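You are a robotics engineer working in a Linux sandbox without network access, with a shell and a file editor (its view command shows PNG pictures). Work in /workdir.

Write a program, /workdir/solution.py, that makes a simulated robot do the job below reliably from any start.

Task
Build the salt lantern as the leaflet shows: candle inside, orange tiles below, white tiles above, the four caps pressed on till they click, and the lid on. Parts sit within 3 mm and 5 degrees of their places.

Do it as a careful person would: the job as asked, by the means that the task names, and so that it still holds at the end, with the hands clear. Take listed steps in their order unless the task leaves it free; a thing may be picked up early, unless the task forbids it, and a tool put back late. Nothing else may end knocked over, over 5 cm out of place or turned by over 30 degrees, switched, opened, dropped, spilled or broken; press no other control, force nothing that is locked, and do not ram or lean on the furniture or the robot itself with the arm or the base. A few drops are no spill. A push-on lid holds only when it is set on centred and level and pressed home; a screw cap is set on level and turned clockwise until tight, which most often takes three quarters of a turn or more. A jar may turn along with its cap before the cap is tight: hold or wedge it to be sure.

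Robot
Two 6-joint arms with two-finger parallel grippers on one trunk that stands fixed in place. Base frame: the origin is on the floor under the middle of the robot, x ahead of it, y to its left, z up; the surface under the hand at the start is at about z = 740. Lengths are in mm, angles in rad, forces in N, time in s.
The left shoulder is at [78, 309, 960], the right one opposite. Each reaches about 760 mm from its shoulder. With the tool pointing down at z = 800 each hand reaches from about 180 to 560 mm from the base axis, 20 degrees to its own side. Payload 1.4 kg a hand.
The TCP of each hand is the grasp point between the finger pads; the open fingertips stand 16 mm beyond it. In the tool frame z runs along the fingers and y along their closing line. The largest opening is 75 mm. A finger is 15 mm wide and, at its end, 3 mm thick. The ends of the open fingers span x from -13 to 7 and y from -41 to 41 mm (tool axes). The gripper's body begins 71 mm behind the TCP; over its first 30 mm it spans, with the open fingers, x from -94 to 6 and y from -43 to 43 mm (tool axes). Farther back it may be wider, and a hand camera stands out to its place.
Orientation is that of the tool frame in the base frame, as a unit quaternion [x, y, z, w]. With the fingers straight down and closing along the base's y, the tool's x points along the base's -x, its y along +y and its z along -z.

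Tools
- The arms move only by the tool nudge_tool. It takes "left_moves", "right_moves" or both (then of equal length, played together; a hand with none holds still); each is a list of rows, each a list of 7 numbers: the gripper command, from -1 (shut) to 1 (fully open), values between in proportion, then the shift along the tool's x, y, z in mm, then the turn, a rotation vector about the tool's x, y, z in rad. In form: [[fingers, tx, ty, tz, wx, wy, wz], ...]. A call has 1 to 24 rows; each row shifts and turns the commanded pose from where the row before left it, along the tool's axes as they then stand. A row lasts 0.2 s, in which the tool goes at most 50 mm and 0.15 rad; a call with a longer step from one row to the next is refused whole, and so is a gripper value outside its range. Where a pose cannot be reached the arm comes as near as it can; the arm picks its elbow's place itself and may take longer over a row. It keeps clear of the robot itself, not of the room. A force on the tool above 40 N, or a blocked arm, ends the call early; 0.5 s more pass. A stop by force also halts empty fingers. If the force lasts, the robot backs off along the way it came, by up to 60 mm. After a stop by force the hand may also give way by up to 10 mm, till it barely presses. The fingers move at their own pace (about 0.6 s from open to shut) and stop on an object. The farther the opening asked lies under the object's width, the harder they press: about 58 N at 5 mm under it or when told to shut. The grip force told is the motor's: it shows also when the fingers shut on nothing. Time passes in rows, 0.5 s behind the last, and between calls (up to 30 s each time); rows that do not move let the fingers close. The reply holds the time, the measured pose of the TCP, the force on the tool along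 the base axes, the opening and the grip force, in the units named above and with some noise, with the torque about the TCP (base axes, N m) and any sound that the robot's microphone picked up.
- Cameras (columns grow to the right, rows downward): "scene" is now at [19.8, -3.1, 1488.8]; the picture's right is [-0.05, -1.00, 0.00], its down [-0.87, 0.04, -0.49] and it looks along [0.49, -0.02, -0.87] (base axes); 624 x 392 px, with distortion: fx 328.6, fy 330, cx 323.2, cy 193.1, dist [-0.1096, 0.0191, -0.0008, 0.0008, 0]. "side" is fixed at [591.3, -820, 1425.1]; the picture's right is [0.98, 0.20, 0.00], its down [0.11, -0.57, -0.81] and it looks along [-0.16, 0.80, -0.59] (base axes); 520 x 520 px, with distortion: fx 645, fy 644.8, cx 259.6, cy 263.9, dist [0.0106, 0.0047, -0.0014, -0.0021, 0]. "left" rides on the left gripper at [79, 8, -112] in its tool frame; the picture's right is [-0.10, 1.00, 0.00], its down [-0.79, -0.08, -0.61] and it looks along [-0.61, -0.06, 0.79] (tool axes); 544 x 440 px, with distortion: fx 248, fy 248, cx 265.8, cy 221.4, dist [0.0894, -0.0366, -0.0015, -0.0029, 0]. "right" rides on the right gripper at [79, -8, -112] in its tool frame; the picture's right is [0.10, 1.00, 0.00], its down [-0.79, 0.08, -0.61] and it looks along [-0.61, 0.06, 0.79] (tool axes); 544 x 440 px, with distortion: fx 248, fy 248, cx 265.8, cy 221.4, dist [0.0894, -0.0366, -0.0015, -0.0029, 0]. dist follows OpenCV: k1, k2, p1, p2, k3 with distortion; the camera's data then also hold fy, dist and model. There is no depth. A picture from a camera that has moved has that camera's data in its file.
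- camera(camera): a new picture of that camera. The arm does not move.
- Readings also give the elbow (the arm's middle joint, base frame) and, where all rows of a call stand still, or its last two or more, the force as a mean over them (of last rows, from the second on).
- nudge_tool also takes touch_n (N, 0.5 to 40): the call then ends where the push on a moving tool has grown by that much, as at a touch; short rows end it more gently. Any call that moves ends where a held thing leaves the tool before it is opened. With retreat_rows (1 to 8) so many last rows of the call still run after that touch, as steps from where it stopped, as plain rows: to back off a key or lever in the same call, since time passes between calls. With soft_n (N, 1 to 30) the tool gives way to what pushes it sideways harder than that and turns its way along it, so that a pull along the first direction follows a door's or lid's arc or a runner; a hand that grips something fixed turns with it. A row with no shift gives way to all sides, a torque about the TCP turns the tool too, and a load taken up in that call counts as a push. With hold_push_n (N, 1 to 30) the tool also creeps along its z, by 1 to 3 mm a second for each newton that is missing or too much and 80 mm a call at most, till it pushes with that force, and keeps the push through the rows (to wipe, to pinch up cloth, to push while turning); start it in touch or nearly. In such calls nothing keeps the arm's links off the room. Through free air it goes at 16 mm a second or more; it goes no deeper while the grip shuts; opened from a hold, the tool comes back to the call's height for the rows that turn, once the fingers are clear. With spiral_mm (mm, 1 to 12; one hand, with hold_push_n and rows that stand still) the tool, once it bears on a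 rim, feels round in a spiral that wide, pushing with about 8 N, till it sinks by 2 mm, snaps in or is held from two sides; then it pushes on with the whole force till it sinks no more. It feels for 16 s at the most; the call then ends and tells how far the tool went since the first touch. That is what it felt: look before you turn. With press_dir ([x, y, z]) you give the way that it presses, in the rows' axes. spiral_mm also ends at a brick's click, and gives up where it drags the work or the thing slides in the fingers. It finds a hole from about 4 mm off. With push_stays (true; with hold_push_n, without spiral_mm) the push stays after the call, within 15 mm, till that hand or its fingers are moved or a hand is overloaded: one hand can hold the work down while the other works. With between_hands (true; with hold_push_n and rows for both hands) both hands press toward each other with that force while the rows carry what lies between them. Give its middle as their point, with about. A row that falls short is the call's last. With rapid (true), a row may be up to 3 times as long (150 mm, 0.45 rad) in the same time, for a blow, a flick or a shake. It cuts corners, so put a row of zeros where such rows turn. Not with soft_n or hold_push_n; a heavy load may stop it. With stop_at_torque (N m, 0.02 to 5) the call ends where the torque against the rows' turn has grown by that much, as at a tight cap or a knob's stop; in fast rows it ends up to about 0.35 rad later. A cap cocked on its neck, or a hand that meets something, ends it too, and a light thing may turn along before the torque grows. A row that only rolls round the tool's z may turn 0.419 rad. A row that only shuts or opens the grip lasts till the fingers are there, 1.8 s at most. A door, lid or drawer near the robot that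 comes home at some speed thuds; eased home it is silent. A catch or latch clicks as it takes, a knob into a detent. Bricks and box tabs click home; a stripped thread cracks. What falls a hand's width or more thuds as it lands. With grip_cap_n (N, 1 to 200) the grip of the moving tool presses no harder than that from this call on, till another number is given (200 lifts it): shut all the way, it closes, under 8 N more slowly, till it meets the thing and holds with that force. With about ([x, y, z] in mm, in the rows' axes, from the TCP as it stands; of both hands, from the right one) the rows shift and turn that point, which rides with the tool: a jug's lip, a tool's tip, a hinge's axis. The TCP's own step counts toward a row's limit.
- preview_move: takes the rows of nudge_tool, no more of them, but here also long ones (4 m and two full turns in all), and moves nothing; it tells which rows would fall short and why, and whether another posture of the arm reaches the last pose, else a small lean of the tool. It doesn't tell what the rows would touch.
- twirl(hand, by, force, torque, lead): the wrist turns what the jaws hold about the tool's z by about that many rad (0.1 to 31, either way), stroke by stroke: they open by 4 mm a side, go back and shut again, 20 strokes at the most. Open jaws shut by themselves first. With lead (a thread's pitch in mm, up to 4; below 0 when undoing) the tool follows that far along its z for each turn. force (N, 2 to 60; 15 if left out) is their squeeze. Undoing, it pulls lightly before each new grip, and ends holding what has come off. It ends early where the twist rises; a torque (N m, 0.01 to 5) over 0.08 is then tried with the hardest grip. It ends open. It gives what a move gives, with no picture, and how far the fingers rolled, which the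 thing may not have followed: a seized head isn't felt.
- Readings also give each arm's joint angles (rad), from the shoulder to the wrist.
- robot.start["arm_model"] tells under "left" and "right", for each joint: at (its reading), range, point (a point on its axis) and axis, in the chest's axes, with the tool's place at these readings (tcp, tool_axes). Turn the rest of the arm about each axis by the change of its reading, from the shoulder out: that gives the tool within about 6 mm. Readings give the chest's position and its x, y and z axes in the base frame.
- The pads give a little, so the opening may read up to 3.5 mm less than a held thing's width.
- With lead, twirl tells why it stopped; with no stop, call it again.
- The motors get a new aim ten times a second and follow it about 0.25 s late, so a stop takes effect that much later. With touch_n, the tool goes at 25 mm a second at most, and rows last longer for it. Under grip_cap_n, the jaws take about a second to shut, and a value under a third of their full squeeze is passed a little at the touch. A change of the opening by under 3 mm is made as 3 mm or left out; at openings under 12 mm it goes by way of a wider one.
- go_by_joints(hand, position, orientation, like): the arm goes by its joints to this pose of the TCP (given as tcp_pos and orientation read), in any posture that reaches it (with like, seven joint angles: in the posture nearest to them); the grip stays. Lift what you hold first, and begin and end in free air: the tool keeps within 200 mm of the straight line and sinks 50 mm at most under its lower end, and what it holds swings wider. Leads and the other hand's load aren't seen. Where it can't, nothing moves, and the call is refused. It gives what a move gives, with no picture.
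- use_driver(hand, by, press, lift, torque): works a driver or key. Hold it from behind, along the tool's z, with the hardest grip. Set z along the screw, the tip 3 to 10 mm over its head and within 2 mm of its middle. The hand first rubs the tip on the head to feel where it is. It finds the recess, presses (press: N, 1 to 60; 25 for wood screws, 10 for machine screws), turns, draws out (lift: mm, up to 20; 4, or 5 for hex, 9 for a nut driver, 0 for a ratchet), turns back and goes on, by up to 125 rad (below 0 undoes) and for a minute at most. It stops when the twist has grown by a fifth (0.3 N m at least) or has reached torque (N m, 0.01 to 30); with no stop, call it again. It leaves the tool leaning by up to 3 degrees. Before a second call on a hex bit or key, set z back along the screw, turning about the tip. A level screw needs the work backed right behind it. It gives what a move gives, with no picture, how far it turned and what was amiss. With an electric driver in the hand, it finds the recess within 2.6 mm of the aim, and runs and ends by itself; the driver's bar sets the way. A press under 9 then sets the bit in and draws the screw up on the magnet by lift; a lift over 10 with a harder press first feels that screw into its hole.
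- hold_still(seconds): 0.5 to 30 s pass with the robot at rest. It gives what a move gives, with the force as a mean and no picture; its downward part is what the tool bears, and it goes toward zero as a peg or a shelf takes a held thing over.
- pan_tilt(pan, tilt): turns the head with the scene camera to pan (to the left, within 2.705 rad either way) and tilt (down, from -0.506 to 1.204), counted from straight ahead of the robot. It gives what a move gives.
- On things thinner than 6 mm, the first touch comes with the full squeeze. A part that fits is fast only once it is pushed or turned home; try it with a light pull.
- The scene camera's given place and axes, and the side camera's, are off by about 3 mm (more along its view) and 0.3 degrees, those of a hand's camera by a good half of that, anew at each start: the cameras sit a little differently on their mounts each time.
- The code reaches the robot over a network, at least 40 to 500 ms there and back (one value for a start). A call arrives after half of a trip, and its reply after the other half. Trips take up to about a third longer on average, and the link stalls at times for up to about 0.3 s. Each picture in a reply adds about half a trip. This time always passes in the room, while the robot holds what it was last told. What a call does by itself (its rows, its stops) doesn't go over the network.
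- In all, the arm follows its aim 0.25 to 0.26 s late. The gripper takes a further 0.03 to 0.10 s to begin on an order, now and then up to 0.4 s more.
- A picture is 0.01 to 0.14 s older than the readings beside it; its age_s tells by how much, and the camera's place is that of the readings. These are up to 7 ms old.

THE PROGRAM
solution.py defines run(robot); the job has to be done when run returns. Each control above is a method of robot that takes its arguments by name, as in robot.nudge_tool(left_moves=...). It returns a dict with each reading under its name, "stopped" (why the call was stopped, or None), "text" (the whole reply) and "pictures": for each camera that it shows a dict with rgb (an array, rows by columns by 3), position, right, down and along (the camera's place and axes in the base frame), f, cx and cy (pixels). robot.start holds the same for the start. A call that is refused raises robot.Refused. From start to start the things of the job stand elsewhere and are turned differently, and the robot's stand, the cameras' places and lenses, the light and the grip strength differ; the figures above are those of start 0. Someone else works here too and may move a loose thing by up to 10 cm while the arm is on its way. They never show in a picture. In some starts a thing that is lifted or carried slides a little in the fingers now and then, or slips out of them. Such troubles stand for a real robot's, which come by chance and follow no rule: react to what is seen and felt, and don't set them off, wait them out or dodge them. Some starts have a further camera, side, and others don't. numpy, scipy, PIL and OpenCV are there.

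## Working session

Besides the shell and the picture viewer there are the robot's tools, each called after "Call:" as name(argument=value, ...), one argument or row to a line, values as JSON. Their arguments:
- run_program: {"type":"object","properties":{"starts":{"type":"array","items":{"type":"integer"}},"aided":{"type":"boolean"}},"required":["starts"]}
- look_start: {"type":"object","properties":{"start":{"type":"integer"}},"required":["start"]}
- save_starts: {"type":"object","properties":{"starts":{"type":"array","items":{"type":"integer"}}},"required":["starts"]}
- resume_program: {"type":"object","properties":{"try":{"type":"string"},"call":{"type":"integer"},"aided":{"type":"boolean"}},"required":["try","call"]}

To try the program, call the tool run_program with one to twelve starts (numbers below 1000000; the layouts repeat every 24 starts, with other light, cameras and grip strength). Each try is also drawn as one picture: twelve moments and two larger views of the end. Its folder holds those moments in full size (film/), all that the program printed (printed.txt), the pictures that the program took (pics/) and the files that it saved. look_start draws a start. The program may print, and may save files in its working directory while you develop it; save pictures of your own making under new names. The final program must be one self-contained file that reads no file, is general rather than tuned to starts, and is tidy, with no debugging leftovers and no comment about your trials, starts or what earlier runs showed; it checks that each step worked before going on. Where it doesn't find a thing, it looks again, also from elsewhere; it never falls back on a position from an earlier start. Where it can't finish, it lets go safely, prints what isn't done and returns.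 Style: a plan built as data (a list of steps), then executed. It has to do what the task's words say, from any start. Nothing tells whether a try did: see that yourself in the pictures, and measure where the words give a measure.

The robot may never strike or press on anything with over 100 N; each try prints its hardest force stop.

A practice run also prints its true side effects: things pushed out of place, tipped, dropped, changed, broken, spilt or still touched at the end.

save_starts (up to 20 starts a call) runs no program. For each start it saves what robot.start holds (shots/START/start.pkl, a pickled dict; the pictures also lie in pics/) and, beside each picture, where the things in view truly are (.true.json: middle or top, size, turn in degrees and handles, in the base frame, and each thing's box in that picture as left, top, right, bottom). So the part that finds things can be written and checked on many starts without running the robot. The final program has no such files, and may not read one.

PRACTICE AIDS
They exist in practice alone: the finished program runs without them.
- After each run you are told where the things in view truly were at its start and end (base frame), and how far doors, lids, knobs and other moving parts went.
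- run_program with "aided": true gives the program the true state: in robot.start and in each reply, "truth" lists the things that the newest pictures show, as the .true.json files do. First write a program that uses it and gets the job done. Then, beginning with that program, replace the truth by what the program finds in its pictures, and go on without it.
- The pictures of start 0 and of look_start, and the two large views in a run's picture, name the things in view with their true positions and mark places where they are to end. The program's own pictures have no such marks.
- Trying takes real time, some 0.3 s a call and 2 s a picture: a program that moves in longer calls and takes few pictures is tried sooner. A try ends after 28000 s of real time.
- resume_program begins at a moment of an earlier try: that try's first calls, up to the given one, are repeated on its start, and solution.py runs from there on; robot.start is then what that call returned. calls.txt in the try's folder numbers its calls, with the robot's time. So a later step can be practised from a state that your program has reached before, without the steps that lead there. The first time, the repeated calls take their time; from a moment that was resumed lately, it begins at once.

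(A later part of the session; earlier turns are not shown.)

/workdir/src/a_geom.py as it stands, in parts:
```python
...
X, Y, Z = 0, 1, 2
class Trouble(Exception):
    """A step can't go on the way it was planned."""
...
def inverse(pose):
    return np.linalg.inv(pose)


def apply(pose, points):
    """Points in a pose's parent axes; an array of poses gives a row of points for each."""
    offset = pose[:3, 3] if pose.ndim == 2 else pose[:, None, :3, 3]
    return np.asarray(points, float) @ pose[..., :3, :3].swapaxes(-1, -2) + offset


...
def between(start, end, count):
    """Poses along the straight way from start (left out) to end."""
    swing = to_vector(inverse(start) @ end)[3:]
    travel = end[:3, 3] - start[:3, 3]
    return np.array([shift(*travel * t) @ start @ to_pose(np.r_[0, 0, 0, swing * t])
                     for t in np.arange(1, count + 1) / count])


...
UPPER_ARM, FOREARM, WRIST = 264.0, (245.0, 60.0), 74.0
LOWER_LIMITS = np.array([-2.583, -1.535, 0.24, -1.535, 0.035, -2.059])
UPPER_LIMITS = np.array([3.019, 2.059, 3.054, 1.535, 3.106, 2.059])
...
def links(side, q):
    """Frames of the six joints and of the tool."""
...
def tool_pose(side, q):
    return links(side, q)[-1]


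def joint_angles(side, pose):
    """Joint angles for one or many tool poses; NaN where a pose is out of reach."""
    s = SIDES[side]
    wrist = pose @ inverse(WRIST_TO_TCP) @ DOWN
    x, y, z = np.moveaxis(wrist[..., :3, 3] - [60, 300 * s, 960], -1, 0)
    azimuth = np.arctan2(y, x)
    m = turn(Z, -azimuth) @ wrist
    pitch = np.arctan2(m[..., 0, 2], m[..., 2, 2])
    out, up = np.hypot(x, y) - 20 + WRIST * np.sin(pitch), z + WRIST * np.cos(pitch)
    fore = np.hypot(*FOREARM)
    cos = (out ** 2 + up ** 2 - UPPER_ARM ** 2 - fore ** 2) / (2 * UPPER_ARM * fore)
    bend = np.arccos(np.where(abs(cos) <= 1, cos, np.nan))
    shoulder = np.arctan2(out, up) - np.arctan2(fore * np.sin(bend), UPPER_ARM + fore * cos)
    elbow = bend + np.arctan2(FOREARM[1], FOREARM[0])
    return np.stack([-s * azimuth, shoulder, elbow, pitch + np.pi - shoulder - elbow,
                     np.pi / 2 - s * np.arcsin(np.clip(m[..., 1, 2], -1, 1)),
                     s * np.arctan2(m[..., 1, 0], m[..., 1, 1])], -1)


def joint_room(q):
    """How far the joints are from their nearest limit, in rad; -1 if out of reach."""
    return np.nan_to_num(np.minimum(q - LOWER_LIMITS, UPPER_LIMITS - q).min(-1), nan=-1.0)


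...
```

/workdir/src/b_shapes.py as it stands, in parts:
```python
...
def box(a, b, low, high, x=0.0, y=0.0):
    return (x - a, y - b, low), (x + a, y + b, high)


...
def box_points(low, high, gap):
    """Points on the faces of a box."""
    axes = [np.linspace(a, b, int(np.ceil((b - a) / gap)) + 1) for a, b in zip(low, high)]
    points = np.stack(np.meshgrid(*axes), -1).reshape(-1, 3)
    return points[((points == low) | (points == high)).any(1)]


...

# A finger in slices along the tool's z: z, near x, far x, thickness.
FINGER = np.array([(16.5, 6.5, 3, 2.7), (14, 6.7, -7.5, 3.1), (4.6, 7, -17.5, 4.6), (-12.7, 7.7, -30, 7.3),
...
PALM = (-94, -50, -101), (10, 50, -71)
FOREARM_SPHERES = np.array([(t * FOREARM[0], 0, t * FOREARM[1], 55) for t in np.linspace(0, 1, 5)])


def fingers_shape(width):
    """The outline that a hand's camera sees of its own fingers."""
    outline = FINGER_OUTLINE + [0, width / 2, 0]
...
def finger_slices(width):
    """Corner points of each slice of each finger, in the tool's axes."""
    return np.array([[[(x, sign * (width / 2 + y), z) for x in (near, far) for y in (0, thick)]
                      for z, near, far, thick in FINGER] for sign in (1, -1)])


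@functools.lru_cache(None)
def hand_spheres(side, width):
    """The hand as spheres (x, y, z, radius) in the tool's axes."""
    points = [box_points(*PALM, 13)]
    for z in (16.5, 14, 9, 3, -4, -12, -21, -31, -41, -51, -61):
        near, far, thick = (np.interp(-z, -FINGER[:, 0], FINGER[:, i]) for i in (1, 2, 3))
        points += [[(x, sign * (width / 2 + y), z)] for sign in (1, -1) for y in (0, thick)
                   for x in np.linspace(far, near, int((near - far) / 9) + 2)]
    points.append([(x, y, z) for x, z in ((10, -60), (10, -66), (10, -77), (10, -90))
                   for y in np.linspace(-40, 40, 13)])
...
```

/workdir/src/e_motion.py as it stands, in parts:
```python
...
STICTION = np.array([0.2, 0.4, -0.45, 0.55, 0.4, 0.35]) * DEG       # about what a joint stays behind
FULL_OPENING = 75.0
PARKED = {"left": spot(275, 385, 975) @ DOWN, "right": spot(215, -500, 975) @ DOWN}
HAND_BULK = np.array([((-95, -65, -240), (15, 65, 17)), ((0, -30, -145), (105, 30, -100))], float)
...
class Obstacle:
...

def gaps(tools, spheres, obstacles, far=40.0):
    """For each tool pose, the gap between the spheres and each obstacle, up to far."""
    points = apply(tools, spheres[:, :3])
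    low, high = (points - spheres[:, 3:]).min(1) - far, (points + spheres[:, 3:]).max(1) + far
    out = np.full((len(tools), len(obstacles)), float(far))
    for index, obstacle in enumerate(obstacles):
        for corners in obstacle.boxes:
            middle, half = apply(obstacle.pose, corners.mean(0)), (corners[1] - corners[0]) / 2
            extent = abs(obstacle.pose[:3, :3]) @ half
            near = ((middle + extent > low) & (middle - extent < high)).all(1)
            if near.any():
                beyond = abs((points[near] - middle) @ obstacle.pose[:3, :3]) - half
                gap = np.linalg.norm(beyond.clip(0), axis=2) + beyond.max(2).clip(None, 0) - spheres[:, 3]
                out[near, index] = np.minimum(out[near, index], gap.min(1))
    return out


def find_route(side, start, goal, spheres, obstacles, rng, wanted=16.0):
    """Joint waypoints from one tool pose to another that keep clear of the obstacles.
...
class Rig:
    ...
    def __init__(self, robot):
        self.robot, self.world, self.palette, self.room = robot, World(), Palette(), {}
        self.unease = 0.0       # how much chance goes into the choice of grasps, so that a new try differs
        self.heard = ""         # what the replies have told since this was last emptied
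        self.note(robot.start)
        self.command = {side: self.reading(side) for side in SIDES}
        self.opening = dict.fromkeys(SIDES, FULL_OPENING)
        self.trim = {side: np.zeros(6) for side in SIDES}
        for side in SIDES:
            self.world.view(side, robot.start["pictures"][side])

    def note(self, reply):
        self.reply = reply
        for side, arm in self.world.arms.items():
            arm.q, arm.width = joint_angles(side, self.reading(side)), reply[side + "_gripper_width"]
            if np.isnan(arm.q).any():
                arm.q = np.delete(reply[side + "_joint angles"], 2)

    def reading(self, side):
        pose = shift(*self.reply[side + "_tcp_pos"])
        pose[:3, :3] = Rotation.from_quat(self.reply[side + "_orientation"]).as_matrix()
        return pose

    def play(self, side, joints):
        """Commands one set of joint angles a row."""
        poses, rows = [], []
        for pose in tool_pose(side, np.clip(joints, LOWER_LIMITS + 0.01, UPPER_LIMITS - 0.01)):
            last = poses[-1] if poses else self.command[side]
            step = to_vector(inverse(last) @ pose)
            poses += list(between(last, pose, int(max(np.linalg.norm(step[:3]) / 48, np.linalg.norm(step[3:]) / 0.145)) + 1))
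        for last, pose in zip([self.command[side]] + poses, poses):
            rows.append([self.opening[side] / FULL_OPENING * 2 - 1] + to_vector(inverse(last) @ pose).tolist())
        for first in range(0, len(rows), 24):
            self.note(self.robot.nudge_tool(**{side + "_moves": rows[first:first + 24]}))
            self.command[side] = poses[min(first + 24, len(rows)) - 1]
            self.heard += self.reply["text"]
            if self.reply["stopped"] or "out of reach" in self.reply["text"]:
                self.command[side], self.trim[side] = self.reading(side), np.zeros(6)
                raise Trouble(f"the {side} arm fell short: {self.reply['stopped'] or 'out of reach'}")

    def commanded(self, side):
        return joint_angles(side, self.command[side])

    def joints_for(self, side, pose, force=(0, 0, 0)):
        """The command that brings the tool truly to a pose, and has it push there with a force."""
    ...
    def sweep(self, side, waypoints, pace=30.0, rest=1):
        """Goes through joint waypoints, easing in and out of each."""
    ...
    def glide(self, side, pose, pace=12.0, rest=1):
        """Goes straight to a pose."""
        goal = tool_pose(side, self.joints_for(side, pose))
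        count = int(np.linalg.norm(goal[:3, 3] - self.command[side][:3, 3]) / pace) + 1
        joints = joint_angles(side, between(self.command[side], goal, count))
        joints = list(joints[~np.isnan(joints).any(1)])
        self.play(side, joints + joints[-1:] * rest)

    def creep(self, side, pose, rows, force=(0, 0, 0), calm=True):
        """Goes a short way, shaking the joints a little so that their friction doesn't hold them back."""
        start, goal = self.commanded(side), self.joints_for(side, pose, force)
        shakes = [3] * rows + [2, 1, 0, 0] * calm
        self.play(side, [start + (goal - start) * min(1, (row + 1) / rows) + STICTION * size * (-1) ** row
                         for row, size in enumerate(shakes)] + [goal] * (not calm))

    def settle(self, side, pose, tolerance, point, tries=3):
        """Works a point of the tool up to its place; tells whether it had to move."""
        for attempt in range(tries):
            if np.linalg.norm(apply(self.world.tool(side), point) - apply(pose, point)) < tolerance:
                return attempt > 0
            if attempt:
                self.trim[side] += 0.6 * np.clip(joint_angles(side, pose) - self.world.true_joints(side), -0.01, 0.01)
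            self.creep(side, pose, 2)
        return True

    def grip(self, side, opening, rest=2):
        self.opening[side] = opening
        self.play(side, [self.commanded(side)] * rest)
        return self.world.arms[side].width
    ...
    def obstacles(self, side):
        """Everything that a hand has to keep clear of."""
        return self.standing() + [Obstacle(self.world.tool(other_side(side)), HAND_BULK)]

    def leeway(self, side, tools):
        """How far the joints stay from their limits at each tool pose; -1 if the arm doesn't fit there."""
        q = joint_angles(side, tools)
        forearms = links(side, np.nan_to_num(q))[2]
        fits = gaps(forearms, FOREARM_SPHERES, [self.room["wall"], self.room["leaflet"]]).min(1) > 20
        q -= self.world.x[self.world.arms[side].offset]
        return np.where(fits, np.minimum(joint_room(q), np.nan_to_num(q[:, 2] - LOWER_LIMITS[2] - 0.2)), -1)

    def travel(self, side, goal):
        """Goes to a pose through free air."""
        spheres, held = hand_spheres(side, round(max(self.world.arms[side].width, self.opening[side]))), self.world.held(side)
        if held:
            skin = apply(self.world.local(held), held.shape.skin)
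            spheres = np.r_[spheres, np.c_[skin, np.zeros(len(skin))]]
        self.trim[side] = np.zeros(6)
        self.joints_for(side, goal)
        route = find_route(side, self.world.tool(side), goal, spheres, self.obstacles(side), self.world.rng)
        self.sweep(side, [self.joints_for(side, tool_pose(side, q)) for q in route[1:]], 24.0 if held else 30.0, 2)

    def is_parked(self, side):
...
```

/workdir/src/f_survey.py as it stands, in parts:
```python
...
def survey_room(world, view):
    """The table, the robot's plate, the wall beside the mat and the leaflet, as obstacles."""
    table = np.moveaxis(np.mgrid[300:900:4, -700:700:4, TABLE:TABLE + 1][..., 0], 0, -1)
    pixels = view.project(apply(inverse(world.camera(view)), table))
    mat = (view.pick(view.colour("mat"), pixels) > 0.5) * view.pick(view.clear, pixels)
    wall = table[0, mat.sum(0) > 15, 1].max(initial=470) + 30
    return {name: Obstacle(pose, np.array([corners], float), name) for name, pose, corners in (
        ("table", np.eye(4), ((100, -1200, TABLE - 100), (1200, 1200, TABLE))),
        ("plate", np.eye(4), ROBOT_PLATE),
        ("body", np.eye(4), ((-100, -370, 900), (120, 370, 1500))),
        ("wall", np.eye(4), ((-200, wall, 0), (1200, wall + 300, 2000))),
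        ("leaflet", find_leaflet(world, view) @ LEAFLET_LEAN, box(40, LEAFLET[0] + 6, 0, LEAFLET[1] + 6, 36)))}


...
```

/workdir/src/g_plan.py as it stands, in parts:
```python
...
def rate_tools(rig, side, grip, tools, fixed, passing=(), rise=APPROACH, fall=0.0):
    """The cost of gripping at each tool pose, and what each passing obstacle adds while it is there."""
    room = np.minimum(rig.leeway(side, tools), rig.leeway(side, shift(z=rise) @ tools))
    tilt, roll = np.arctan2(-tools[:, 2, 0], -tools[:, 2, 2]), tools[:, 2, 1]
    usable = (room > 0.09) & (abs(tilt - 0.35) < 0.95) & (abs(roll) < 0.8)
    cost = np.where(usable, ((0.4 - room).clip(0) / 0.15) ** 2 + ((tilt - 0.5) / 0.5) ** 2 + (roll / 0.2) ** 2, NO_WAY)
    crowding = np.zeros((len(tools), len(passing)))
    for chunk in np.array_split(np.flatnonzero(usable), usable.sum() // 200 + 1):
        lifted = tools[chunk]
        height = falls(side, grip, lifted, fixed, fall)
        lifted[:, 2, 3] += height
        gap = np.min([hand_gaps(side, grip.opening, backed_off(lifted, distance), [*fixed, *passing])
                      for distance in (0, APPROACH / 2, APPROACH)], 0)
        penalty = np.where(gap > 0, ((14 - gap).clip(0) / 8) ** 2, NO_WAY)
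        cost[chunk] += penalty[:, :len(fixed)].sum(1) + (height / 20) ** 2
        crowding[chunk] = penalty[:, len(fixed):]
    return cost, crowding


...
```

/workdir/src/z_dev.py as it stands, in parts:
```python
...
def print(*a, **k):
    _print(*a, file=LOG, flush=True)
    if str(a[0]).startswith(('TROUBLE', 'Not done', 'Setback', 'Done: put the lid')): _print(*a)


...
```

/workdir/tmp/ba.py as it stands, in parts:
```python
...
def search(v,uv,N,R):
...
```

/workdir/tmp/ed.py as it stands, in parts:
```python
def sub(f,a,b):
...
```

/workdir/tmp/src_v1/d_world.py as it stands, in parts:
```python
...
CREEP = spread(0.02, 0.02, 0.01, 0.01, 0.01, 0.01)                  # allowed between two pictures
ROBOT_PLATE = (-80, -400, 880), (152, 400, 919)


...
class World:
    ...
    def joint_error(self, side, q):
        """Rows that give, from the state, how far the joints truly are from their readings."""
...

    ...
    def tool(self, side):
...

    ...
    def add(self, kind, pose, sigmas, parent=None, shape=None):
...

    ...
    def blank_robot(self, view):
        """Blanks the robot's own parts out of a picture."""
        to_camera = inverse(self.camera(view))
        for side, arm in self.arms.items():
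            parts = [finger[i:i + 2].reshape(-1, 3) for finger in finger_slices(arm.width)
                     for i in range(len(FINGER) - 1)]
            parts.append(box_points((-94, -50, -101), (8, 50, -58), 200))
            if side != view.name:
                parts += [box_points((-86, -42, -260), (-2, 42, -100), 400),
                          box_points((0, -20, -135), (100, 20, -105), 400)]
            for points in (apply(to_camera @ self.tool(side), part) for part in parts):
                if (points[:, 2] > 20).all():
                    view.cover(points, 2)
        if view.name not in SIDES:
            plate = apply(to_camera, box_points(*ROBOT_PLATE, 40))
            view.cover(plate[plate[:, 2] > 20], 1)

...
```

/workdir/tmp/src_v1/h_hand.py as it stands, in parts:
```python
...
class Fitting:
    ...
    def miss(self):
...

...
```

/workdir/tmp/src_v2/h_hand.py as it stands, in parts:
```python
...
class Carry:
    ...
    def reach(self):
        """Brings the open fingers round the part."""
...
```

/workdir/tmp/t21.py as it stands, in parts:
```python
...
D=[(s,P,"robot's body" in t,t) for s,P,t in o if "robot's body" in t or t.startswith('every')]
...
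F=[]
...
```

```bash
cd /workdir && cat src/c_vision.py; ls runs | tail -12; cat solution.py | head -80
```

```text
# ---------------------------------------------------------------- pictures

# Ranges of brightness, blueness and greenness (logarithms), counted from the mat's own.
COLOURS = {
    "mat": [((-9, 9), (-0.18, 9), (-9, 9))],
    "slate": [((-1.4, 0.1), (-0.58, -0.2), (-9, 9))],
    "wood": [((-0.2, 0.8), (-1.3, -0.55), (-0.04, 0.1))],
    "walnut": [((-2.5, 0.15), (-1.7, -0.55), (-0.2, 0.01))],
    "brass": [((-2.5, 0.6), (-9, -0.4), (0.015, 9)), ((0.3, 9), (-9, -0.3), (-9, 9))],
    "white": [((-0.15, 9), (-0.85, -0.25), (-9, 9))],
    "orange": [((-1.5, 0.5), (-9, -0.95), (-9, 0.04))],
}
COLOUR_SOFTNESS = (0.25, 0.12, 0.04)
DIRECTIONS = 8


class View:
    """One picture, with its lens and what can be read from its pixels."""

    def __init__(self, name, picture):
        self.name, self.rgb = name, picture["rgb"]
        u, _, vt = np.linalg.svd(np.array([picture[k] for k in ("right", "down", "along")]).T)
        self.given = shift(*picture["position"])
        self.given[:3, :3] = u @ vt
        self.focal = np.array([picture["f"], picture.get("fy", picture["f"])], float)
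        self.middle = np.array([picture["cx"], picture["cy"]], float)
        self.lens = np.array(picture.get("dist", np.zeros(5)), float)
        self.size = np.array(self.rgb.shape[1::-1])
        self.smooth = cv2.GaussianBlur(self.rgb.astype(np.float32), (0, 0), 0.7)
        self.clear = np.zeros(self.rgb.shape[:2], np.uint8)
        self.clear[4:-4, 4:-4] = 1
        grain = abs(self.smooth[:, 2:] - self.smooth[:, :-2])[::3, ::3] / 2
        self.grain = float(np.median(np.linalg.norm(grain, axis=2)))
        self.tones, self.maps = None, {}

    def project(self, points):
        """Pixels of points that are given in the camera's axes."""
        flat = np.clip(points[..., :2] / np.maximum(points[..., 2:], 1), -1.6, 1.6)
        x, y = flat[..., 0], flat[..., 1]
        r = np.minimum(x * x + y * y, 2.2)
        k1, k2, p1, p2, k3 = self.lens
        gain = 1 + r * (k1 + r * (k2 + r * k3))
        return np.stack([x * gain + 2 * p1 * x * y + p2 * (r + 2 * x * x),
                         y * gain + p1 * (r + 2 * y * y) + 2 * p2 * x * y], -1) * self.focal + self.middle

    def rays(self):
        """The unit ray of each pixel, row by row, in the camera's axes."""
        pixels = np.indices(self.clear.shape)[::-1].reshape(2, -1).T
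        flat = cv2.undistortPoints(((pixels - self.middle) / self.focal)[:, None], np.eye(3), self.lens)[:, 0]
        return np.c_[flat, np.ones(len(flat))] / np.sqrt(1 + (flat ** 2).sum(1, keepdims=True))

    def pick(self, image, pixels):
        """Values of an image at pixels; those outside take the border's value."""
        index = np.clip(pixels + 0.5, 0, self.size - 1).astype(np.int32)
        return image[index[..., 1], index[..., 0]]

    def cover(self, points, margin, image=None):
        """Blanks out the convex hull of points in the camera's axes."""
        image = self.clear if image is None else image
        hull = cv2.convexHull(np.round(self.project(points)).astype(np.int32))
        cv2.fillConvexPoly(image, hull, 0)
        cv2.polylines(image, [hull], True, 0, 2 * margin + 1)

    def learn_mat(self, camera):
        """Takes the mat's colour from the pixels that look onto the table."""
        logs = np.log(self.smooth + 6)
        tones = np.stack([logs.mean(2), logs[..., 2] - logs[..., 0],
                          logs[..., 1] - (logs[..., 0] + logs[..., 2]) / 2], -1)
        table = np.mgrid[200:700:8, -550:450:8, TABLE:TABLE + 1].reshape(3, -1).T
        pixels = self.project(apply(inverse(camera), table))
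        seen = self.pick(tones, pixels[self.pick(self.clear, pixels) > 0])
        seen = seen if len(seen) > 200 else tones[::4, ::4].reshape(-1, 3)
        self.tones = tones - np.median(seen[seen[:, 1] > np.percentile(seen[:, 1], 92) - 0.07], 0)

    def colour(self, name):
        """Map of how well each pixel fits a colour, from 0 to 1."""
        if name not in self.maps:
            self.maps[name] = np.max([np.prod(
                [np.clip(0.5 + np.minimum(self.tones[..., i] - low, high - self.tones[..., i]) / soft, 0, 1)
                 for i, ((low, high), soft) in enumerate(zip(ranges, COLOUR_SOFTNESS))], 0)
                for ranges in COLOURS[name]], 0).astype(np.float32)
        return self.maps[name]

    def contrast(self, slope, brightness):
        """How surely a slope of colour is an edge, from 0 to 1."""
        return np.clip((slope - 2 * self.grain) / (1.5 + 2 * self.grain + 0.06 * brightness), 0, 1)

    def edge_maps(self, radius):
        """For each direction, how much of an edge lies within a radius of each pixel."""
        if 0 not in self.maps:
            dx, dy = (cv2.Sobel(self.smooth, -1, i, 1 - i, scale=0.125) for i in (1, 0))
            xx, xy, yy = ((a * b).sum(2) for a, b in ((dx, dx), (dx, dy), (dy, dy)))
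            strength = self.contrast(np.sqrt(xx + yy) * 0.7, self.smooth.mean(2)) * self.clear
            angles = (np.arange(DIRECTIONS) * np.pi / DIRECTIONS).astype(np.float32)
            self.maps[0] = [strength * ((xx * c * c + 2 * xy * c * s + yy * s * s) / (xx + yy + 1e-6)) ** 5
                            for c, s in zip(np.cos(angles), np.sin(angles))]
        if radius not in self.maps:
            disc = cv2.getStructuringElement(cv2.MORPH_ELLIPSE, (radius // 2 * 2 + 1,) * 2)
            near = [cv2.GaussianBlur(cv2.dilate(m.astype(np.float32), disc), (0, 0), 0.6 * radius)
                    for m in self.maps[0]]
            self.maps[radius] = np.array([m - 0.5 * cv2.blur(m, (12 + 4 * radius,) * 2) for m in near])
        return self.maps[radius]

    def nearest_edges(self, pixels, normals, reach):
        """Distance along each normal to the picture's best edge, and that edge's contrast."""
        steps = np.arange(-reach - 1, reach + 1.01, 0.5)
        line = pixels[:, None] + normals[:, None] * steps[:, None]
        along = (normals[:, ::-1] * [1, -1])[:, None]
        colours = sum(cv2.remap(self.smooth, (line + along * k).astype(np.float32), None,
                                cv2.INTER_CUBIC, borderMode=cv2.BORDER_REPLICATE)
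                      for k in (-1.2, 0, 1.2)) / 3
        slope = np.linalg.norm(colours[:, 2:] - colours[:, :-2], axis=2)
        before, peak, after = slope[:, :-2], slope[:, 1:-1], slope[:, 2:]
        contrast = self.contrast(peak, colours[:, 2:-2].mean(2)) * (peak > before) * (peak >= after)
        liking = (contrast + 0.002 * peak * (contrast > 0)) * np.exp(-(steps[2:-2] / reach) ** 2)
        best = np.arange(len(pixels)), liking.argmax(1)
        bend = np.minimum(before[best] - 2 * peak[best] + after[best], -1e-6)
        offset = steps[2:-2][best[1]] + np.clip(0.25 * (before[best] - after[best]) / bend, -0.5, 0.5)
        return offset, contrast[best]


def depth_in(scene, camera, points):
    """Distance from the camera to the first part on the way toward each point."""
    rays = points / np.linalg.norm(points, axis=1, keepdims=True)
    depth = np.full(len(points), np.inf)
    for shape, pose in scene:
        local = inverse(pose) @ camera
        centre = apply(inverse(local), shape.centre)
        near = np.linalg.norm(np.cross(rays, centre), axis=1) < np.linalg.norm(shape.high - shape.low) / 2 + 1
        if near.any():
            depth[near] = np.minimum(depth[near], shape.depth(local[:3, 3], rays[near] @ local[:3, :3].T))
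    return depth


def edge_samples(view, camera, models, scene, gap=3.5):
    """Points on the visible edges of models (shape, pose), with the scene in the way."""
    found = []
    for index, (shape, pose) in enumerate(models):
        edges = apply(pose, shape.edges_from(apply(inverse(pose), camera[:3, 3])))
        edges[..., 2] = np.maximum(edges[..., 2], TABLE + MAT)
        on_mat = edges[..., 2].max(1) < TABLE + MAT + 0.5
        edges = apply(inverse(camera), edges)
        ends = view.project(edges)
        counts = np.clip(np.round(np.linalg.norm(ends[:, 1] - ends[:, 0], axis=1) / gap), 1, 90).astype(int)
        edge = np.repeat(np.arange(len(edges)), counts)
        part = (np.arange(len(edge)) - (np.cumsum(counts) - counts)[edge] + 0.5) / counts[edge]
        runs = (edges[:, 1] - edges[:, 0])[edge]
        found.append((np.full(len(edge), index), edge + 1000 * index,
                      edges[edge, 0] + runs * part[:, None], runs, on_mat[edge]))
    owner, edge, points, runs, on_mat = (np.concatenate(column) for column in zip(*found))
    pixels = view.project(points)
    keep = (points[:, 2] > 30) & (view.pick(view.clear, pixels) > 0)
    keep[keep] = depth_in(scene, camera, points[keep]) > np.linalg.norm(points[keep], axis=1)
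    normals = (view.project(points + runs * 1e-3) - pixels)[:, ::-1] * [1, -1]
    normals /= np.linalg.norm(normals, axis=1, keepdims=True) + 1e-12

    kept = np.flatnonzero(keep)
    a, b = kept[cKDTree(pixels[kept]).query_pairs(4.5, output_type="ndarray")].T
    apart = pixels[a] - pixels[b]
    across = abs((apart * normals[a]).sum(1))
    crowded = ((edge[a] != edge[b]) & (abs((normals[a] * normals[b]).sum(1)) > 0.8) & (across > 0.6)
               & (across < 2.8) & (across > 0.35 * np.linalg.norm(apart, axis=1)))
    sharp = np.ones(len(keep), bool)
    sharp[a[crowded]] = sharp[b[crowded]] = False

    s = SimpleNamespace(owner=owner[keep], points=points[keep], pixels=pixels[keep],
                        normals=normals[keep], sharp=sharp[keep])
    aside = np.c_[s.normals * 2.5 / view.focal * s.points[:, 2:], np.zeros(len(s.owner))]
    beside = np.zeros((2, len(s.owner)))
    for index, model in enumerate(models):
        own = s.owner == index
        beside[:, own] = [np.isfinite(depth_in([model], camera, (s.points + sign * aside)[own])) for sign in (1, -1)]
    s.inward, s.solid = beside[0] - beside[1], beside.max(0)
    _, which, counts = np.unique(edge[keep], return_inverse=True, return_counts=True)
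    s.weight = np.where(on_mat[keep], 0.3, 1) * np.where(s.sharp, 1, 0.05) / (0.12 + 0.02 * counts[which])
    s.vote = np.where(s.sharp, 1, 0.4) * np.where(s.inward != 0, 1, 0.5) / np.maximum(counts[which], 8)
    return s


def hunt_edges(view, s, motion, rng):
    """Searches widely for the change of state (in standard deviations) that fits the edges best."""
    chosen = rng.permutation(len(s.owner))[:450]
    pixels, normals, motion = s.pixels[chosen], s.normals[chosen], motion[chosen]
    inward = 2.5 * normals * s.inward[chosen, None]
    direction = np.round(np.arctan2(normals[:, 1], normals[:, 0]) / np.pi * DIRECTIONS).astype(int) % DIRECTIONS
    flat = motion.reshape(-1, motion.shape[2])
    sizes, axes = np.linalg.eigh(flat.T @ flat / len(pixels))
    sizes, axes = sizes[-14:].clip(1e-9), axes[:, -14:]
    flat = (flat @ axes).astype(np.float32)
    wander = np.sqrt(sizes.sum())
    radii = [r for r in (8, 5, 3, 2, 1) if r <= max(1, 0.6 * wander)]
    guesses = rng.normal(size=(int(np.clip(150 * wander, 300, 2500)), len(sizes))) * 1.2
    guesses[0] = 0
    for radius in np.repeat(radii + [1], 2):
        moved = pixels + (guesses.astype(np.float32) @ flat.T).reshape(len(guesses), -1, 2)
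        index = np.clip(moved + 0.5, 0, view.size - 1).astype(np.int32)
        score = view.edge_maps(int(radius))[direction, index[..., 1], index[..., 0]].mean(1)
        score -= 0.5 * (view.pick(view.colour("mat"), moved + inward) * s.solid[chosen]).mean(1)
        score -= 0.004 * (guesses ** 2).sum(1)
        best = guesses[np.argsort(-score)[:24]]
        step = 1 / np.sqrt(4 + sizes * 6 / radius ** 2)
        guesses = np.r_[best, np.repeat(best, 10, 0) + rng.normal(size=(240, len(sizes))) * step]
    return axes @ best[0]


# ---------------------------------------------------------------- finding things

@dataclass
class Pattern:
    """How a thing at rest looks: an upright prism of one colour on the mat."""
    kind: str
    half: tuple                 # half its length and width, or its radius
    low: float
    high: float
    period: float               # the turn after which it looks the same; 0 if round
    rest: np.ndarray = field(default_factory=lambda: np.eye(4))
    hole: float = 0.0

    def points(self):
        """Points round its rim with their outward normals, and points on its top."""
        if len(self.half) == 1:
            normals = circle(1, count=12)
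            return normals * self.half[0], normals, normals[::3] * self.half[0] * 0.3
        normals = np.repeat([(1, 0), (0, 1), (-1, 0), (0, -1)], 5, 0)
        rim = (normals + normals[:, ::-1] * np.tile(np.linspace(-0.8, 0.8, 5), 4)[:, None]) * self.half
        top = rim[::2] * (0.72 if self.hole or self.kind in ("rack", "holder") else 0.45)
        if self.hole:
            rim, normals = np.r_[rim, normals[::5] * self.hole], np.r_[normals, -normals[::5] * 2]
        return rim, normals, top


def pattern_scores(view, camera, maps, pattern, places):
    """How well the pattern fits at each place (x, y, yaw), from -1 to 1."""
    rim, normals, top = pattern.points()
    cos, sin = np.cos(places[:, 2:]), np.sin(places[:, 2:])
    rim, normals, top = (np.stack([p[:, 0] * cos - p[:, 1] * sin, p[:, 0] * sin + p[:, 1] * cos], -1)
                         for p in (rim, normals, top))
    rim, top = rim + places[:, None, :2], top + places[:, None, :2]
    facing = ((camera[:2, 3] - rim) * normals).sum(2) > 0
    height = TABLE + np.where(facing, pattern.low, pattern.high)
    margin = np.clip(0.3 * min(pattern.half), 3.5, 6)

    def value(image, xy, z):
        points = np.concatenate([xy, np.broadcast_to(z, xy.shape[:2])[..., None]], -1)
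        return view.pick(image, view.project(apply(inverse(camera), points))).mean(1)

    return (0.3 * value(maps.solid, rim - margin * normals, height)
            + 0.3 * value(maps.inside, top, TABLE + pattern.high)
            + 0.4 * value(maps.outside, rim + margin * normals, height))


def find_pattern(view, camera, free, pattern, area):
    """The best places for a pattern within an area (x0, x1, y0, y1), as (score, pose)."""
    mat, own = view.colour("mat"), view.colour(SHAPES[pattern.kind].colour)
    maps = SimpleNamespace(solid=(1 - 2 * mat) * free, inside=(2 * own - 1) * free, outside=(mat - own) * free)
    gap = np.clip(0.3 * min(pattern.half), 3, 8)
    grid = np.mgrid[area[0]:area[1]:gap, area[2]:area[3]:gap].reshape(2, -1).T
    grid = grid[pattern_scores(view, camera, maps, Pattern(pattern.kind, (min(pattern.half),), pattern.low,
                                                           pattern.high, 0), np.c_[grid, grid[:, 0] * 0])
                .argsort()[::-1][:1200]]
    swing = 1.5 * gap / max(pattern.half)
    yaws = np.arange(-pattern.period / 2, pattern.period / 2, swing) if pattern.period else np.zeros(1)
    places = np.c_[np.repeat(grid, len(yaws), 0), np.tile(yaws, len(grid))]
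    scores = pattern_scores(view, camera, maps, pattern, places)
    nudges = np.mgrid[-2:3, -2:3, -2:3].reshape(3, -1).T * [gap / 3, gap / 3, swing / 3 * bool(pattern.period)]
    found = []
    while len(found) < 10 and len(places):
        near = places[scores.argmax()] + nudges
        fine = pattern_scores(view, camera, maps, pattern, near)
        x, y, yaw = near[fine > fine.max() - 0.02].mean(0)
        found.append((fine.max(), spot(x, y, TABLE, yaw) @ pattern.rest))
        apart = np.hypot(places[:, 0] - x, places[:, 1] - y) > min(1.8 * min(pattern.half), 25)
        if pattern.period:
            apart |= np.cos((places[:, 2] - yaw) * 2 * np.pi / pattern.period) < np.cos(0.25 * 2 * np.pi / pattern.period)
        places, scores = places[apart], scores[apart]
    return sorted(found, key=lambda hit: -hit[0])
018_start105
018_start106
018_start107
018_start108
018_start109
018_start110
018_start111
019_start102
019_start104
019_start106
019_start107
020_start9
"""Builds the salt lantern: candle, posts, orange and white tiles, frame, caps and lid.

Every part has an edge model. Each picture is fitted with these models, and one Kalman
filter holds the poses of the parts together with the errors of the arms and cameras.
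Lengths are in mm, and poses are 4 x 4 matrices in the base frame unless told otherwise.
"""
import contextlib
import copy
import functools
import itertools
import re
from dataclasses import dataclass, field
from types import SimpleNamespace

import cv2
import numpy as np
from scipy.ndimage import gaussian_filter
from scipy.sparse.csgraph import dijkstra
from scipy.spatial import cKDTree
from scipy.spatial.transform import Rotation

TABLE = 740.0
MAT = 1.3                       # the mat hides this much of whatever stands on it
DEG = np.pi / 180
SIDES = {"left": 1, "right": -1}
CORNERS = ((-1, -1), (1, -1), (1, 1), (-1, 1))
X, Y, Z = 0, 1, 2


class Trouble(Exception):
    """A step can't go on the way it was planned."""


# ---------------------------------------------------------------- geometry

def shift(x=0.0, y=0.0, z=0.0):
    pose = np.eye(4)
    pose[:3, 3] = x, y, z
    return pose


def turn(axis, angle):
    """Rotation about X, Y or Z; an array of angles gives an array of poses."""
    angle = np.asarray(angle, float)
    pose = np.zeros(angle.shape + (4, 4)) + np.eye(4)
    i, j = (axis + 1) % 3, (axis + 2) % 3
    pose[..., i, i] = pose[..., j, j] = np.cos(angle)
    pose[..., j, i] = np.sin(angle)
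    pose[..., i, j] = -np.sin(angle)
    return pose


def spot(x, y, z, yaw=0.0):
    return shift(x, y, z) @ turn(Z, yaw)


def to_pose(vector):
    """Pose from a shift and a rotation vector."""
    pose = shift(*vector[:3])
    pose[:3, :3] = cv2.Rodrigues(np.array(vector[3:], float))[0]
    return pose


def to_vector(pose):
    return np.r_[pose[:3, 3], Rotation.from_matrix(pose[:3, :3]).as_rotvec()]


def inverse(pose):
    return np.linalg.inv(pose)


def apply(pose, points):
    """Points in a pose's parent axes; an array of poses gives a row of points for each."""
    offset = pose[:3, 3] if pose.ndim == 2 else pose[:, None, :3, 3]
    return np.asarray(points, float) @ pose[..., :3, :3].swapaxes(-1, -2) + offset


def yaw_of(pose):
    return np.arctan2(pose[1, 0], pose[0, 0])
```

View /workdir/start0/pics/000_side.png

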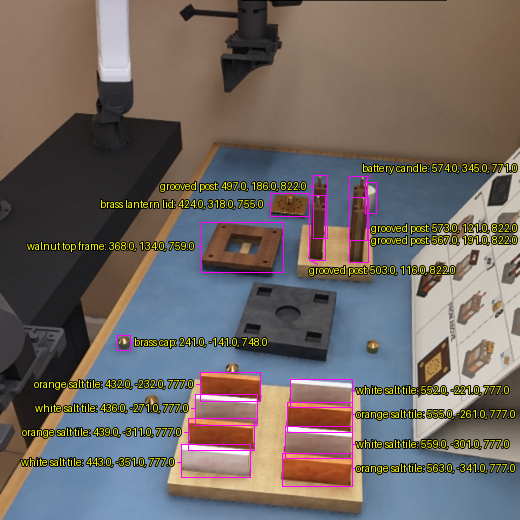

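```bash
cd /workdir && cat > tmp/t23.py <<'E'
from t21 import *
def test(boxes,few=False):
    obs=[Obstacle(np.eye(4),np.array([b],float)) for b in boxes]
    G=[]
    for s,P,y,t in D:
        sp=hand_spheres(s,75)
        if few: sp=np.r_[np.c_[np.r_[box_points(*PALM,60),finger_slices(75)[:,[0,4]].reshape(-1,3)],np.zeros(34)],sp[-12:]]
        G.append(gaps(P[None],sp,obs,200)[0])
    G=np.array(G);m=G.min(1)
    for lo in range(-30,66,6):
        k=(m>=lo)&(m<lo+6);print(lo,k.sum(),Y[k].sum(),np.bincount(G[k&Y].argmin(1),minlength=len(obs)),np.bincount(G[k&~Y].argmin(1),minlength=len(obs)))
    for i in np.flatnonzero(Y&(m>10)):
        s,P,y,t=D[i];print(s,P[:3,3],G[i].round(),joint_angles(s,P),apply(P,(86,0,-121)),re.search(r'short by [\d.]+',t)[0],'row 1' in t)
B=[((-80,-450,700),(160,450,850)),((-80,-300,850),(55,300,1500)),box(60,60,850,1040,60,300),box(60,60,850,1040,60,-300)]
test(B);test(B,True)
E
PYTHONPATH=tmp python3 tmp/t23.py
```

```text
Traceback (most recent call last):
  File "/workdir/tmp/t23.py", line 1, in <module>
    from t21 import *
  File "/workdir/tmp/t21.py", line 1, in <module>
    from lib import *
  File "/workdir/tmp/lib.py", line 5, in <module>
    exec(compile(''.join(open(f).read() for f in sorted(glob.glob('/workdir/src/[a-y]_*.py'))),'sol','exec'),sol.__dict__)
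    ~~~~^^^^^^^^^^^^^^^^^^^^^^^^^^^^^^^^^^^^^^^^^^^^^^^^^^^^^^^^^^^^^^^^^^^^^^^^^^^^^^^^^^^^^^^^^^^^^^^^^^^^^^^^^^^^^^^^^^
  File "sol", line 15, in <module>
ModuleNotFoundError: No module named 'cv2'
```

```bash
cd /workdir && echo $PYTHONPATH; python3 tmp/t23.py
```

```text
-30 36 32 [26  2  1  3] [0 2 1 1]
-24 42 34 [27  3  2  2] [1 4 2 1]
-18 42 33 [23  1  6  3] [3 1 2 3]
-12 54 39 [29  0  5  5] [4 6 2 3]
-6 48 29 [22  2  3  2] [3 3 7 6]
0 53 22 [22  0  0  0] [20  4  3  4]
6 50 0 [0 0 0 0] [36  5  6  3]
12 46 0 [0 0 0 0] [35  2  2  7]
18 62 0 [0 0 0 0] [39  5  7 11]
24 40 0 [0 0 0 0] [30  3  1  6]
30 60 0 [0 0 0 0] [45  3  8  4]
36 71 0 [0 0 0 0] [54  1  5 11]
42 62 0 [0 0 0 0] [48  2  5  7]
48 62 0 [0 0 0 0] [50  5  3  4]
54 63 0 [0 0 0 0] [50  1  4  8]
60 53 0 [0 0 0 0] [43  0 10  0]
-30 38 34 [27  2  1  4] [0 2 1 1]
-24 43 35 [27  3  3  2] [1 4 2 1]
-18 42 34 [25  1  6  2] [2 1 2 3]
-12 48 34 [23  0  6  5] [4 6 1 3]
-6 47 30 [22  2  3  3] [3 3 6 5]
0 57 28 [27  0  0  1] [17  4  4  4]
6 51 6 [5 0 1 0] [30  5  7  3]
12 48 0 [0 0 0 0] [36  2  2  8]
18 62 0 [0 0 0 0] [39  5  7 11]
24 44 0 [0 0 0 0] [33  3  1  7]
30 52 0 [0 0 0 0] [38  3  7  4]
36 72 0 [0 0 0 0] [55  1  7  9]
42 69 0 [0 0 0 0] [53  2  5  9]
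48 62 0 [0 0 0 0] [50  5  3  4]
54 63 0 [0 0 0 0] [50  1  3  9]
60 55 0 [0 0 0 0] [45  0 10  0]
```

```bash
cd /workdir && cp -r src tmp/src_v3 && cat tmp/ed.py && cat > tmp/e1.py <<'E'
from ed import sub
sub('a_geom.py','LOWER_LIMITS = np.array([-2.583, -1.535, 0.24,','LOWER_LIMITS = np.array([-2.583, -1.535, 0.25,')
sub('a_geom.py','"""Joint angles for one or many tool poses; NaN where a pose is out of reach."""','"""Joint angles for one or many tool poses; the elbow passes its limit where a pose is out of reach."""')
sub('a_geom.py','''    cos = (out ** 2 + up ** 2 - UPPER_ARM ** 2 - fore ** 2) / (2 * UPPER_ARM * fore)
    bend = np.arccos(np.where(abs(cos) <= 1, cos, np.nan))
''','''    cos = np.clip((out ** 2 + up ** 2 - UPPER_ARM ** 2 - fore ** 2) / (2 * UPPER_ARM * fore), -1, 1)
    bend = np.arccos(cos)
''')
sub('a_geom.py','''    """How far the joints are from their nearest limit, in rad; -1 if out of reach."""
    return np.nan_to_num(np.minimum(q - LOWER_LIMITS, UPPER_LIMITS - q).min(-1), nan=-1.0)''','''    """How far the joints are from their nearest limit, in rad."""
    return np.minimum(q - LOWER_LIMITS, UPPER_LIMITS - q).min(-1)''')
sub('b_shapes.py','''FOREARM_SPHERES = np.array([(t * FOREARM[0], 0, t * FOREARM[1], 55) for t in np.linspace(0, 1, 5)])
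''','''FOREARM_SPHERES = np.array([(t * FOREARM[0], 0, t * FOREARM[1], 55) for t in np.linspace(0, 1, 5)])
# The robot's plate, mast and shoulders, with the margin that it keeps to them.
ROBOT_BODY = np.array([box(124, 458, 700, 858, 44), box(70, 300, 850, 1500, -7),
                       box(66, 66, 850, 1045, 60, 300), box(66, 66, 850, 1045, 60, -300)], float)
''')
sub('d_world.py','ROBOT_PLATE = (-80, -400, 880), (152, 400, 919)\n','')
sub('d_world.py','box_points(*ROBOT_PLATE, 40))','box_points(*ROBOT_BODY[0], 40))')
sub('f_survey.py','''    return {name: Obstacle(pose, np.array([corners], float), name) for name, pose, corners in (''','''    return {name: Obstacle(pose, np.array(boxes, float).reshape(-1, 2, 3), name) for name, pose, boxes in (''')
sub('f_survey.py','''        ("plate", np.eye(4), ROBOT_PLATE),
        ("body", np.eye(4), ((-100, -370, 900), (120, 370, 1500))),
''','''        ("body", np.eye(4), ROBOT_BODY),
''')
sub('f_survey.py',"The table, the robot's plate, the wall","The table, the robot's body, the wall")
sub('e_motion.py','''            if np.isnan(arm.q).any():
                arm.q = np.delete(reply[side + "_joint angles"], 2)
''','')
sub('e_motion.py','''        joints = joint_angles(side, between(self.command[side], goal, count))
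        joints = list(joints[~np.isnan(joints).any(1)])
''','''        joints = list(joint_angles(side, between(self.command[side], goal, count)))
''')
sub('e_motion.py','''        self.heard = ""         # what the replies have told since this was last emptied
''','''        self.heard = ""         # what the replies have told since this was last emptied
        self.adrift = set()     # the arms whose command is known only roughly
''')
sub('e_motion.py','''                self.command[side], self.trim[side] = self.reading(side), np.zeros(6)
''','''                self.command[side], self.trim[side] = self.reading(side), np.zeros(6)
                self.adrift.add(side)
''')
sub('e_motion.py','''    def commanded(self, side):
''','''    def restate(self, side):
        """Gives the command once more as a whole pose, since rows that fell short don't add up to it."""
        pose = self.command[side]
        self.note(self.robot.go_by_joints(hand=side, position=pose[:3, 3].tolist(),
                                          orientation=Rotation.from_matrix(pose[:3, :3]).as_quat().tolist(),
                                          like=list(self.reply[side + "_joint angles"])))
        self.check_reply(side)
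        self.adrift.discard(side)

    def commanded(self, side):
''')
sub('e_motion.py','''            self.heard += self.reply["text"]
            if self.reply["stopped"] or "out of reach" in self.reply["text"]:
                self.command[side], self.trim[side] = self.reading(side), np.zeros(6)
                self.adrift.add(side)
                raise Trouble(f"the {side} arm fell short: {self.reply['stopped'] or 'out of reach'}")
''','''            self.check_reply(side)

    def check_reply(self, side):
        self.heard += self.reply["text"]
        if self.reply["stopped"] or "out of reach" in self.reply["text"]:
            self.command[side], self.trim[side] = self.reading(side), np.zeros(6)
            self.adrift.add(side)
            raise Trouble(f"the {side} arm fell short: {self.reply['stopped'] or 'out of reach'}")
''')
sub('e_motion.py','''        for attempt in range(tries):
            if np.linalg.norm(apply(self.world.tool(side), point) - apply(pose, point)) < tolerance:
                return attempt > 0
''','''        def miss():
            return np.linalg.norm(apply(self.world.tool(side), point) - apply(pose, point))

        for attempt in range(tries):
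            if miss() < tolerance:
                return attempt > 0
''')
sub('e_motion.py','''            self.creep(side, pose, 2)
        return True
''','''            self.creep(side, pose, 2)
        if miss() > 5:
            self.adrift.add(side)
            raise Trouble(f"the {side} hand doesn't get to its place")
        return True
''')
sub('e_motion.py','''        q = joint_angles(side, tools)
        forearms = links(side, np.nan_to_num(q))[2]
        fits = gaps(forearms, FOREARM_SPHERES, [self.room["wall"], self.room["leaflet"]]).min(1) > 20
        q -= self.world.x[self.world.arms[side].offset]
        return np.where(fits, np.minimum(joint_room(q), np.nan_to_num(q[:, 2] - LOWER_LIMITS[2] - 0.2)), -1)
''','''        true = joint_angles(side, tools)
        q = true - self.world.joint_error(side, joint_angles(side, PARKED[side])) @ self.world.x
        room = np.minimum(joint_room(q), q[:, 2] - LOWER_LIMITS[2] - 0.19)
        for chunk in chunks(room > 0):
            walls = gaps(links(side, true[chunk])[2], FOREARM_SPHERES, [self.room["wall"], self.room["leaflet"]])
            body = gaps(tool_pose(side, q[chunk]), hand_outline(side), [self.room["body"]])
            room[chunk[(walls.min(1) < 20) | (body[:, 0] < 7)]] = -1
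        return room
''')
sub('e_motion.py','''def gaps(tools, spheres''','''def chunks(mask, size=200):
    """The indices at which a mask is set, a few at a time."""
    indices = np.flatnonzero(mask)
    return [indices[first:first + size] for first in range(0, len(indices), size)]


def gaps(tools, spheres''')
sub('g_plan.py','for chunk in np.array_split(np.flatnonzero(usable), usable.sum() // 200 + 1):','for chunk in chunks(usable):')
sub('e_motion.py','''        self.joints_for(side, goal)
        route = find_route(side, self.world.tool(side), goal, spheres, self.obstacles(side), self.world.rng)
        self.sweep(side, [self.joints_for(side, tool_pose(side, q)) for q in route[1:]], 24.0 if held else 30.0, 2)
''','''        ends = self.world.tool(side), goal
        # The robot minds its body by its readings, so the body also counts where they make it seem to be.
        seeming = [Obstacle(end @ inverse(tool_pose(side, self.joints_for(side, end))), ROBOT_BODY) for end in ends]
        route = find_route(side, *ends, spheres, self.obstacles(side) + seeming, self.world.rng)
        self.sweep(side, [self.joints_for(side, tool_pose(side, q)) for q in route[1:]], 24.0 if held else 30.0, 2)
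        if side in self.adrift or np.linalg.norm((self.reading(side) - self.command[side])[:3, 3]) > 12:
            self.restate(side)
''')
open('/workdir/src/b_shapes.py','a').write('''

@functools.lru_cache(None)
def hand_outline(side):
    """The few spheres that stand out most from the open hand."""
    corners = np.r_[box_points(*PALM, 60), finger_slices(FULL_OPENING)[:, [0, 4]].reshape(-1, 3)]
    spheres = hand_spheres(side, FULL_OPENING)
    return np.r_[np.c_[corners, np.zeros(len(corners))], spheres[spheres[:, 3] > 0]]
''')
sub('e_motion.py','FULL_OPENING = 75.0\n','')
sub('b_shapes.py','# A finger in slices','FULL_OPENING = 75.0\n# A finger in slices')
E
python3 tmp/e1.py; grep -n "nan" src/*.py
```

```text
def sub(f,a,b):
    f='/workdir/src/'+f if '/' not in f else f
    s=open(f).read(); assert s.count(a)==1,(f,a,s.count(a)); open(f,'w').write(s.replace(a,b))
```

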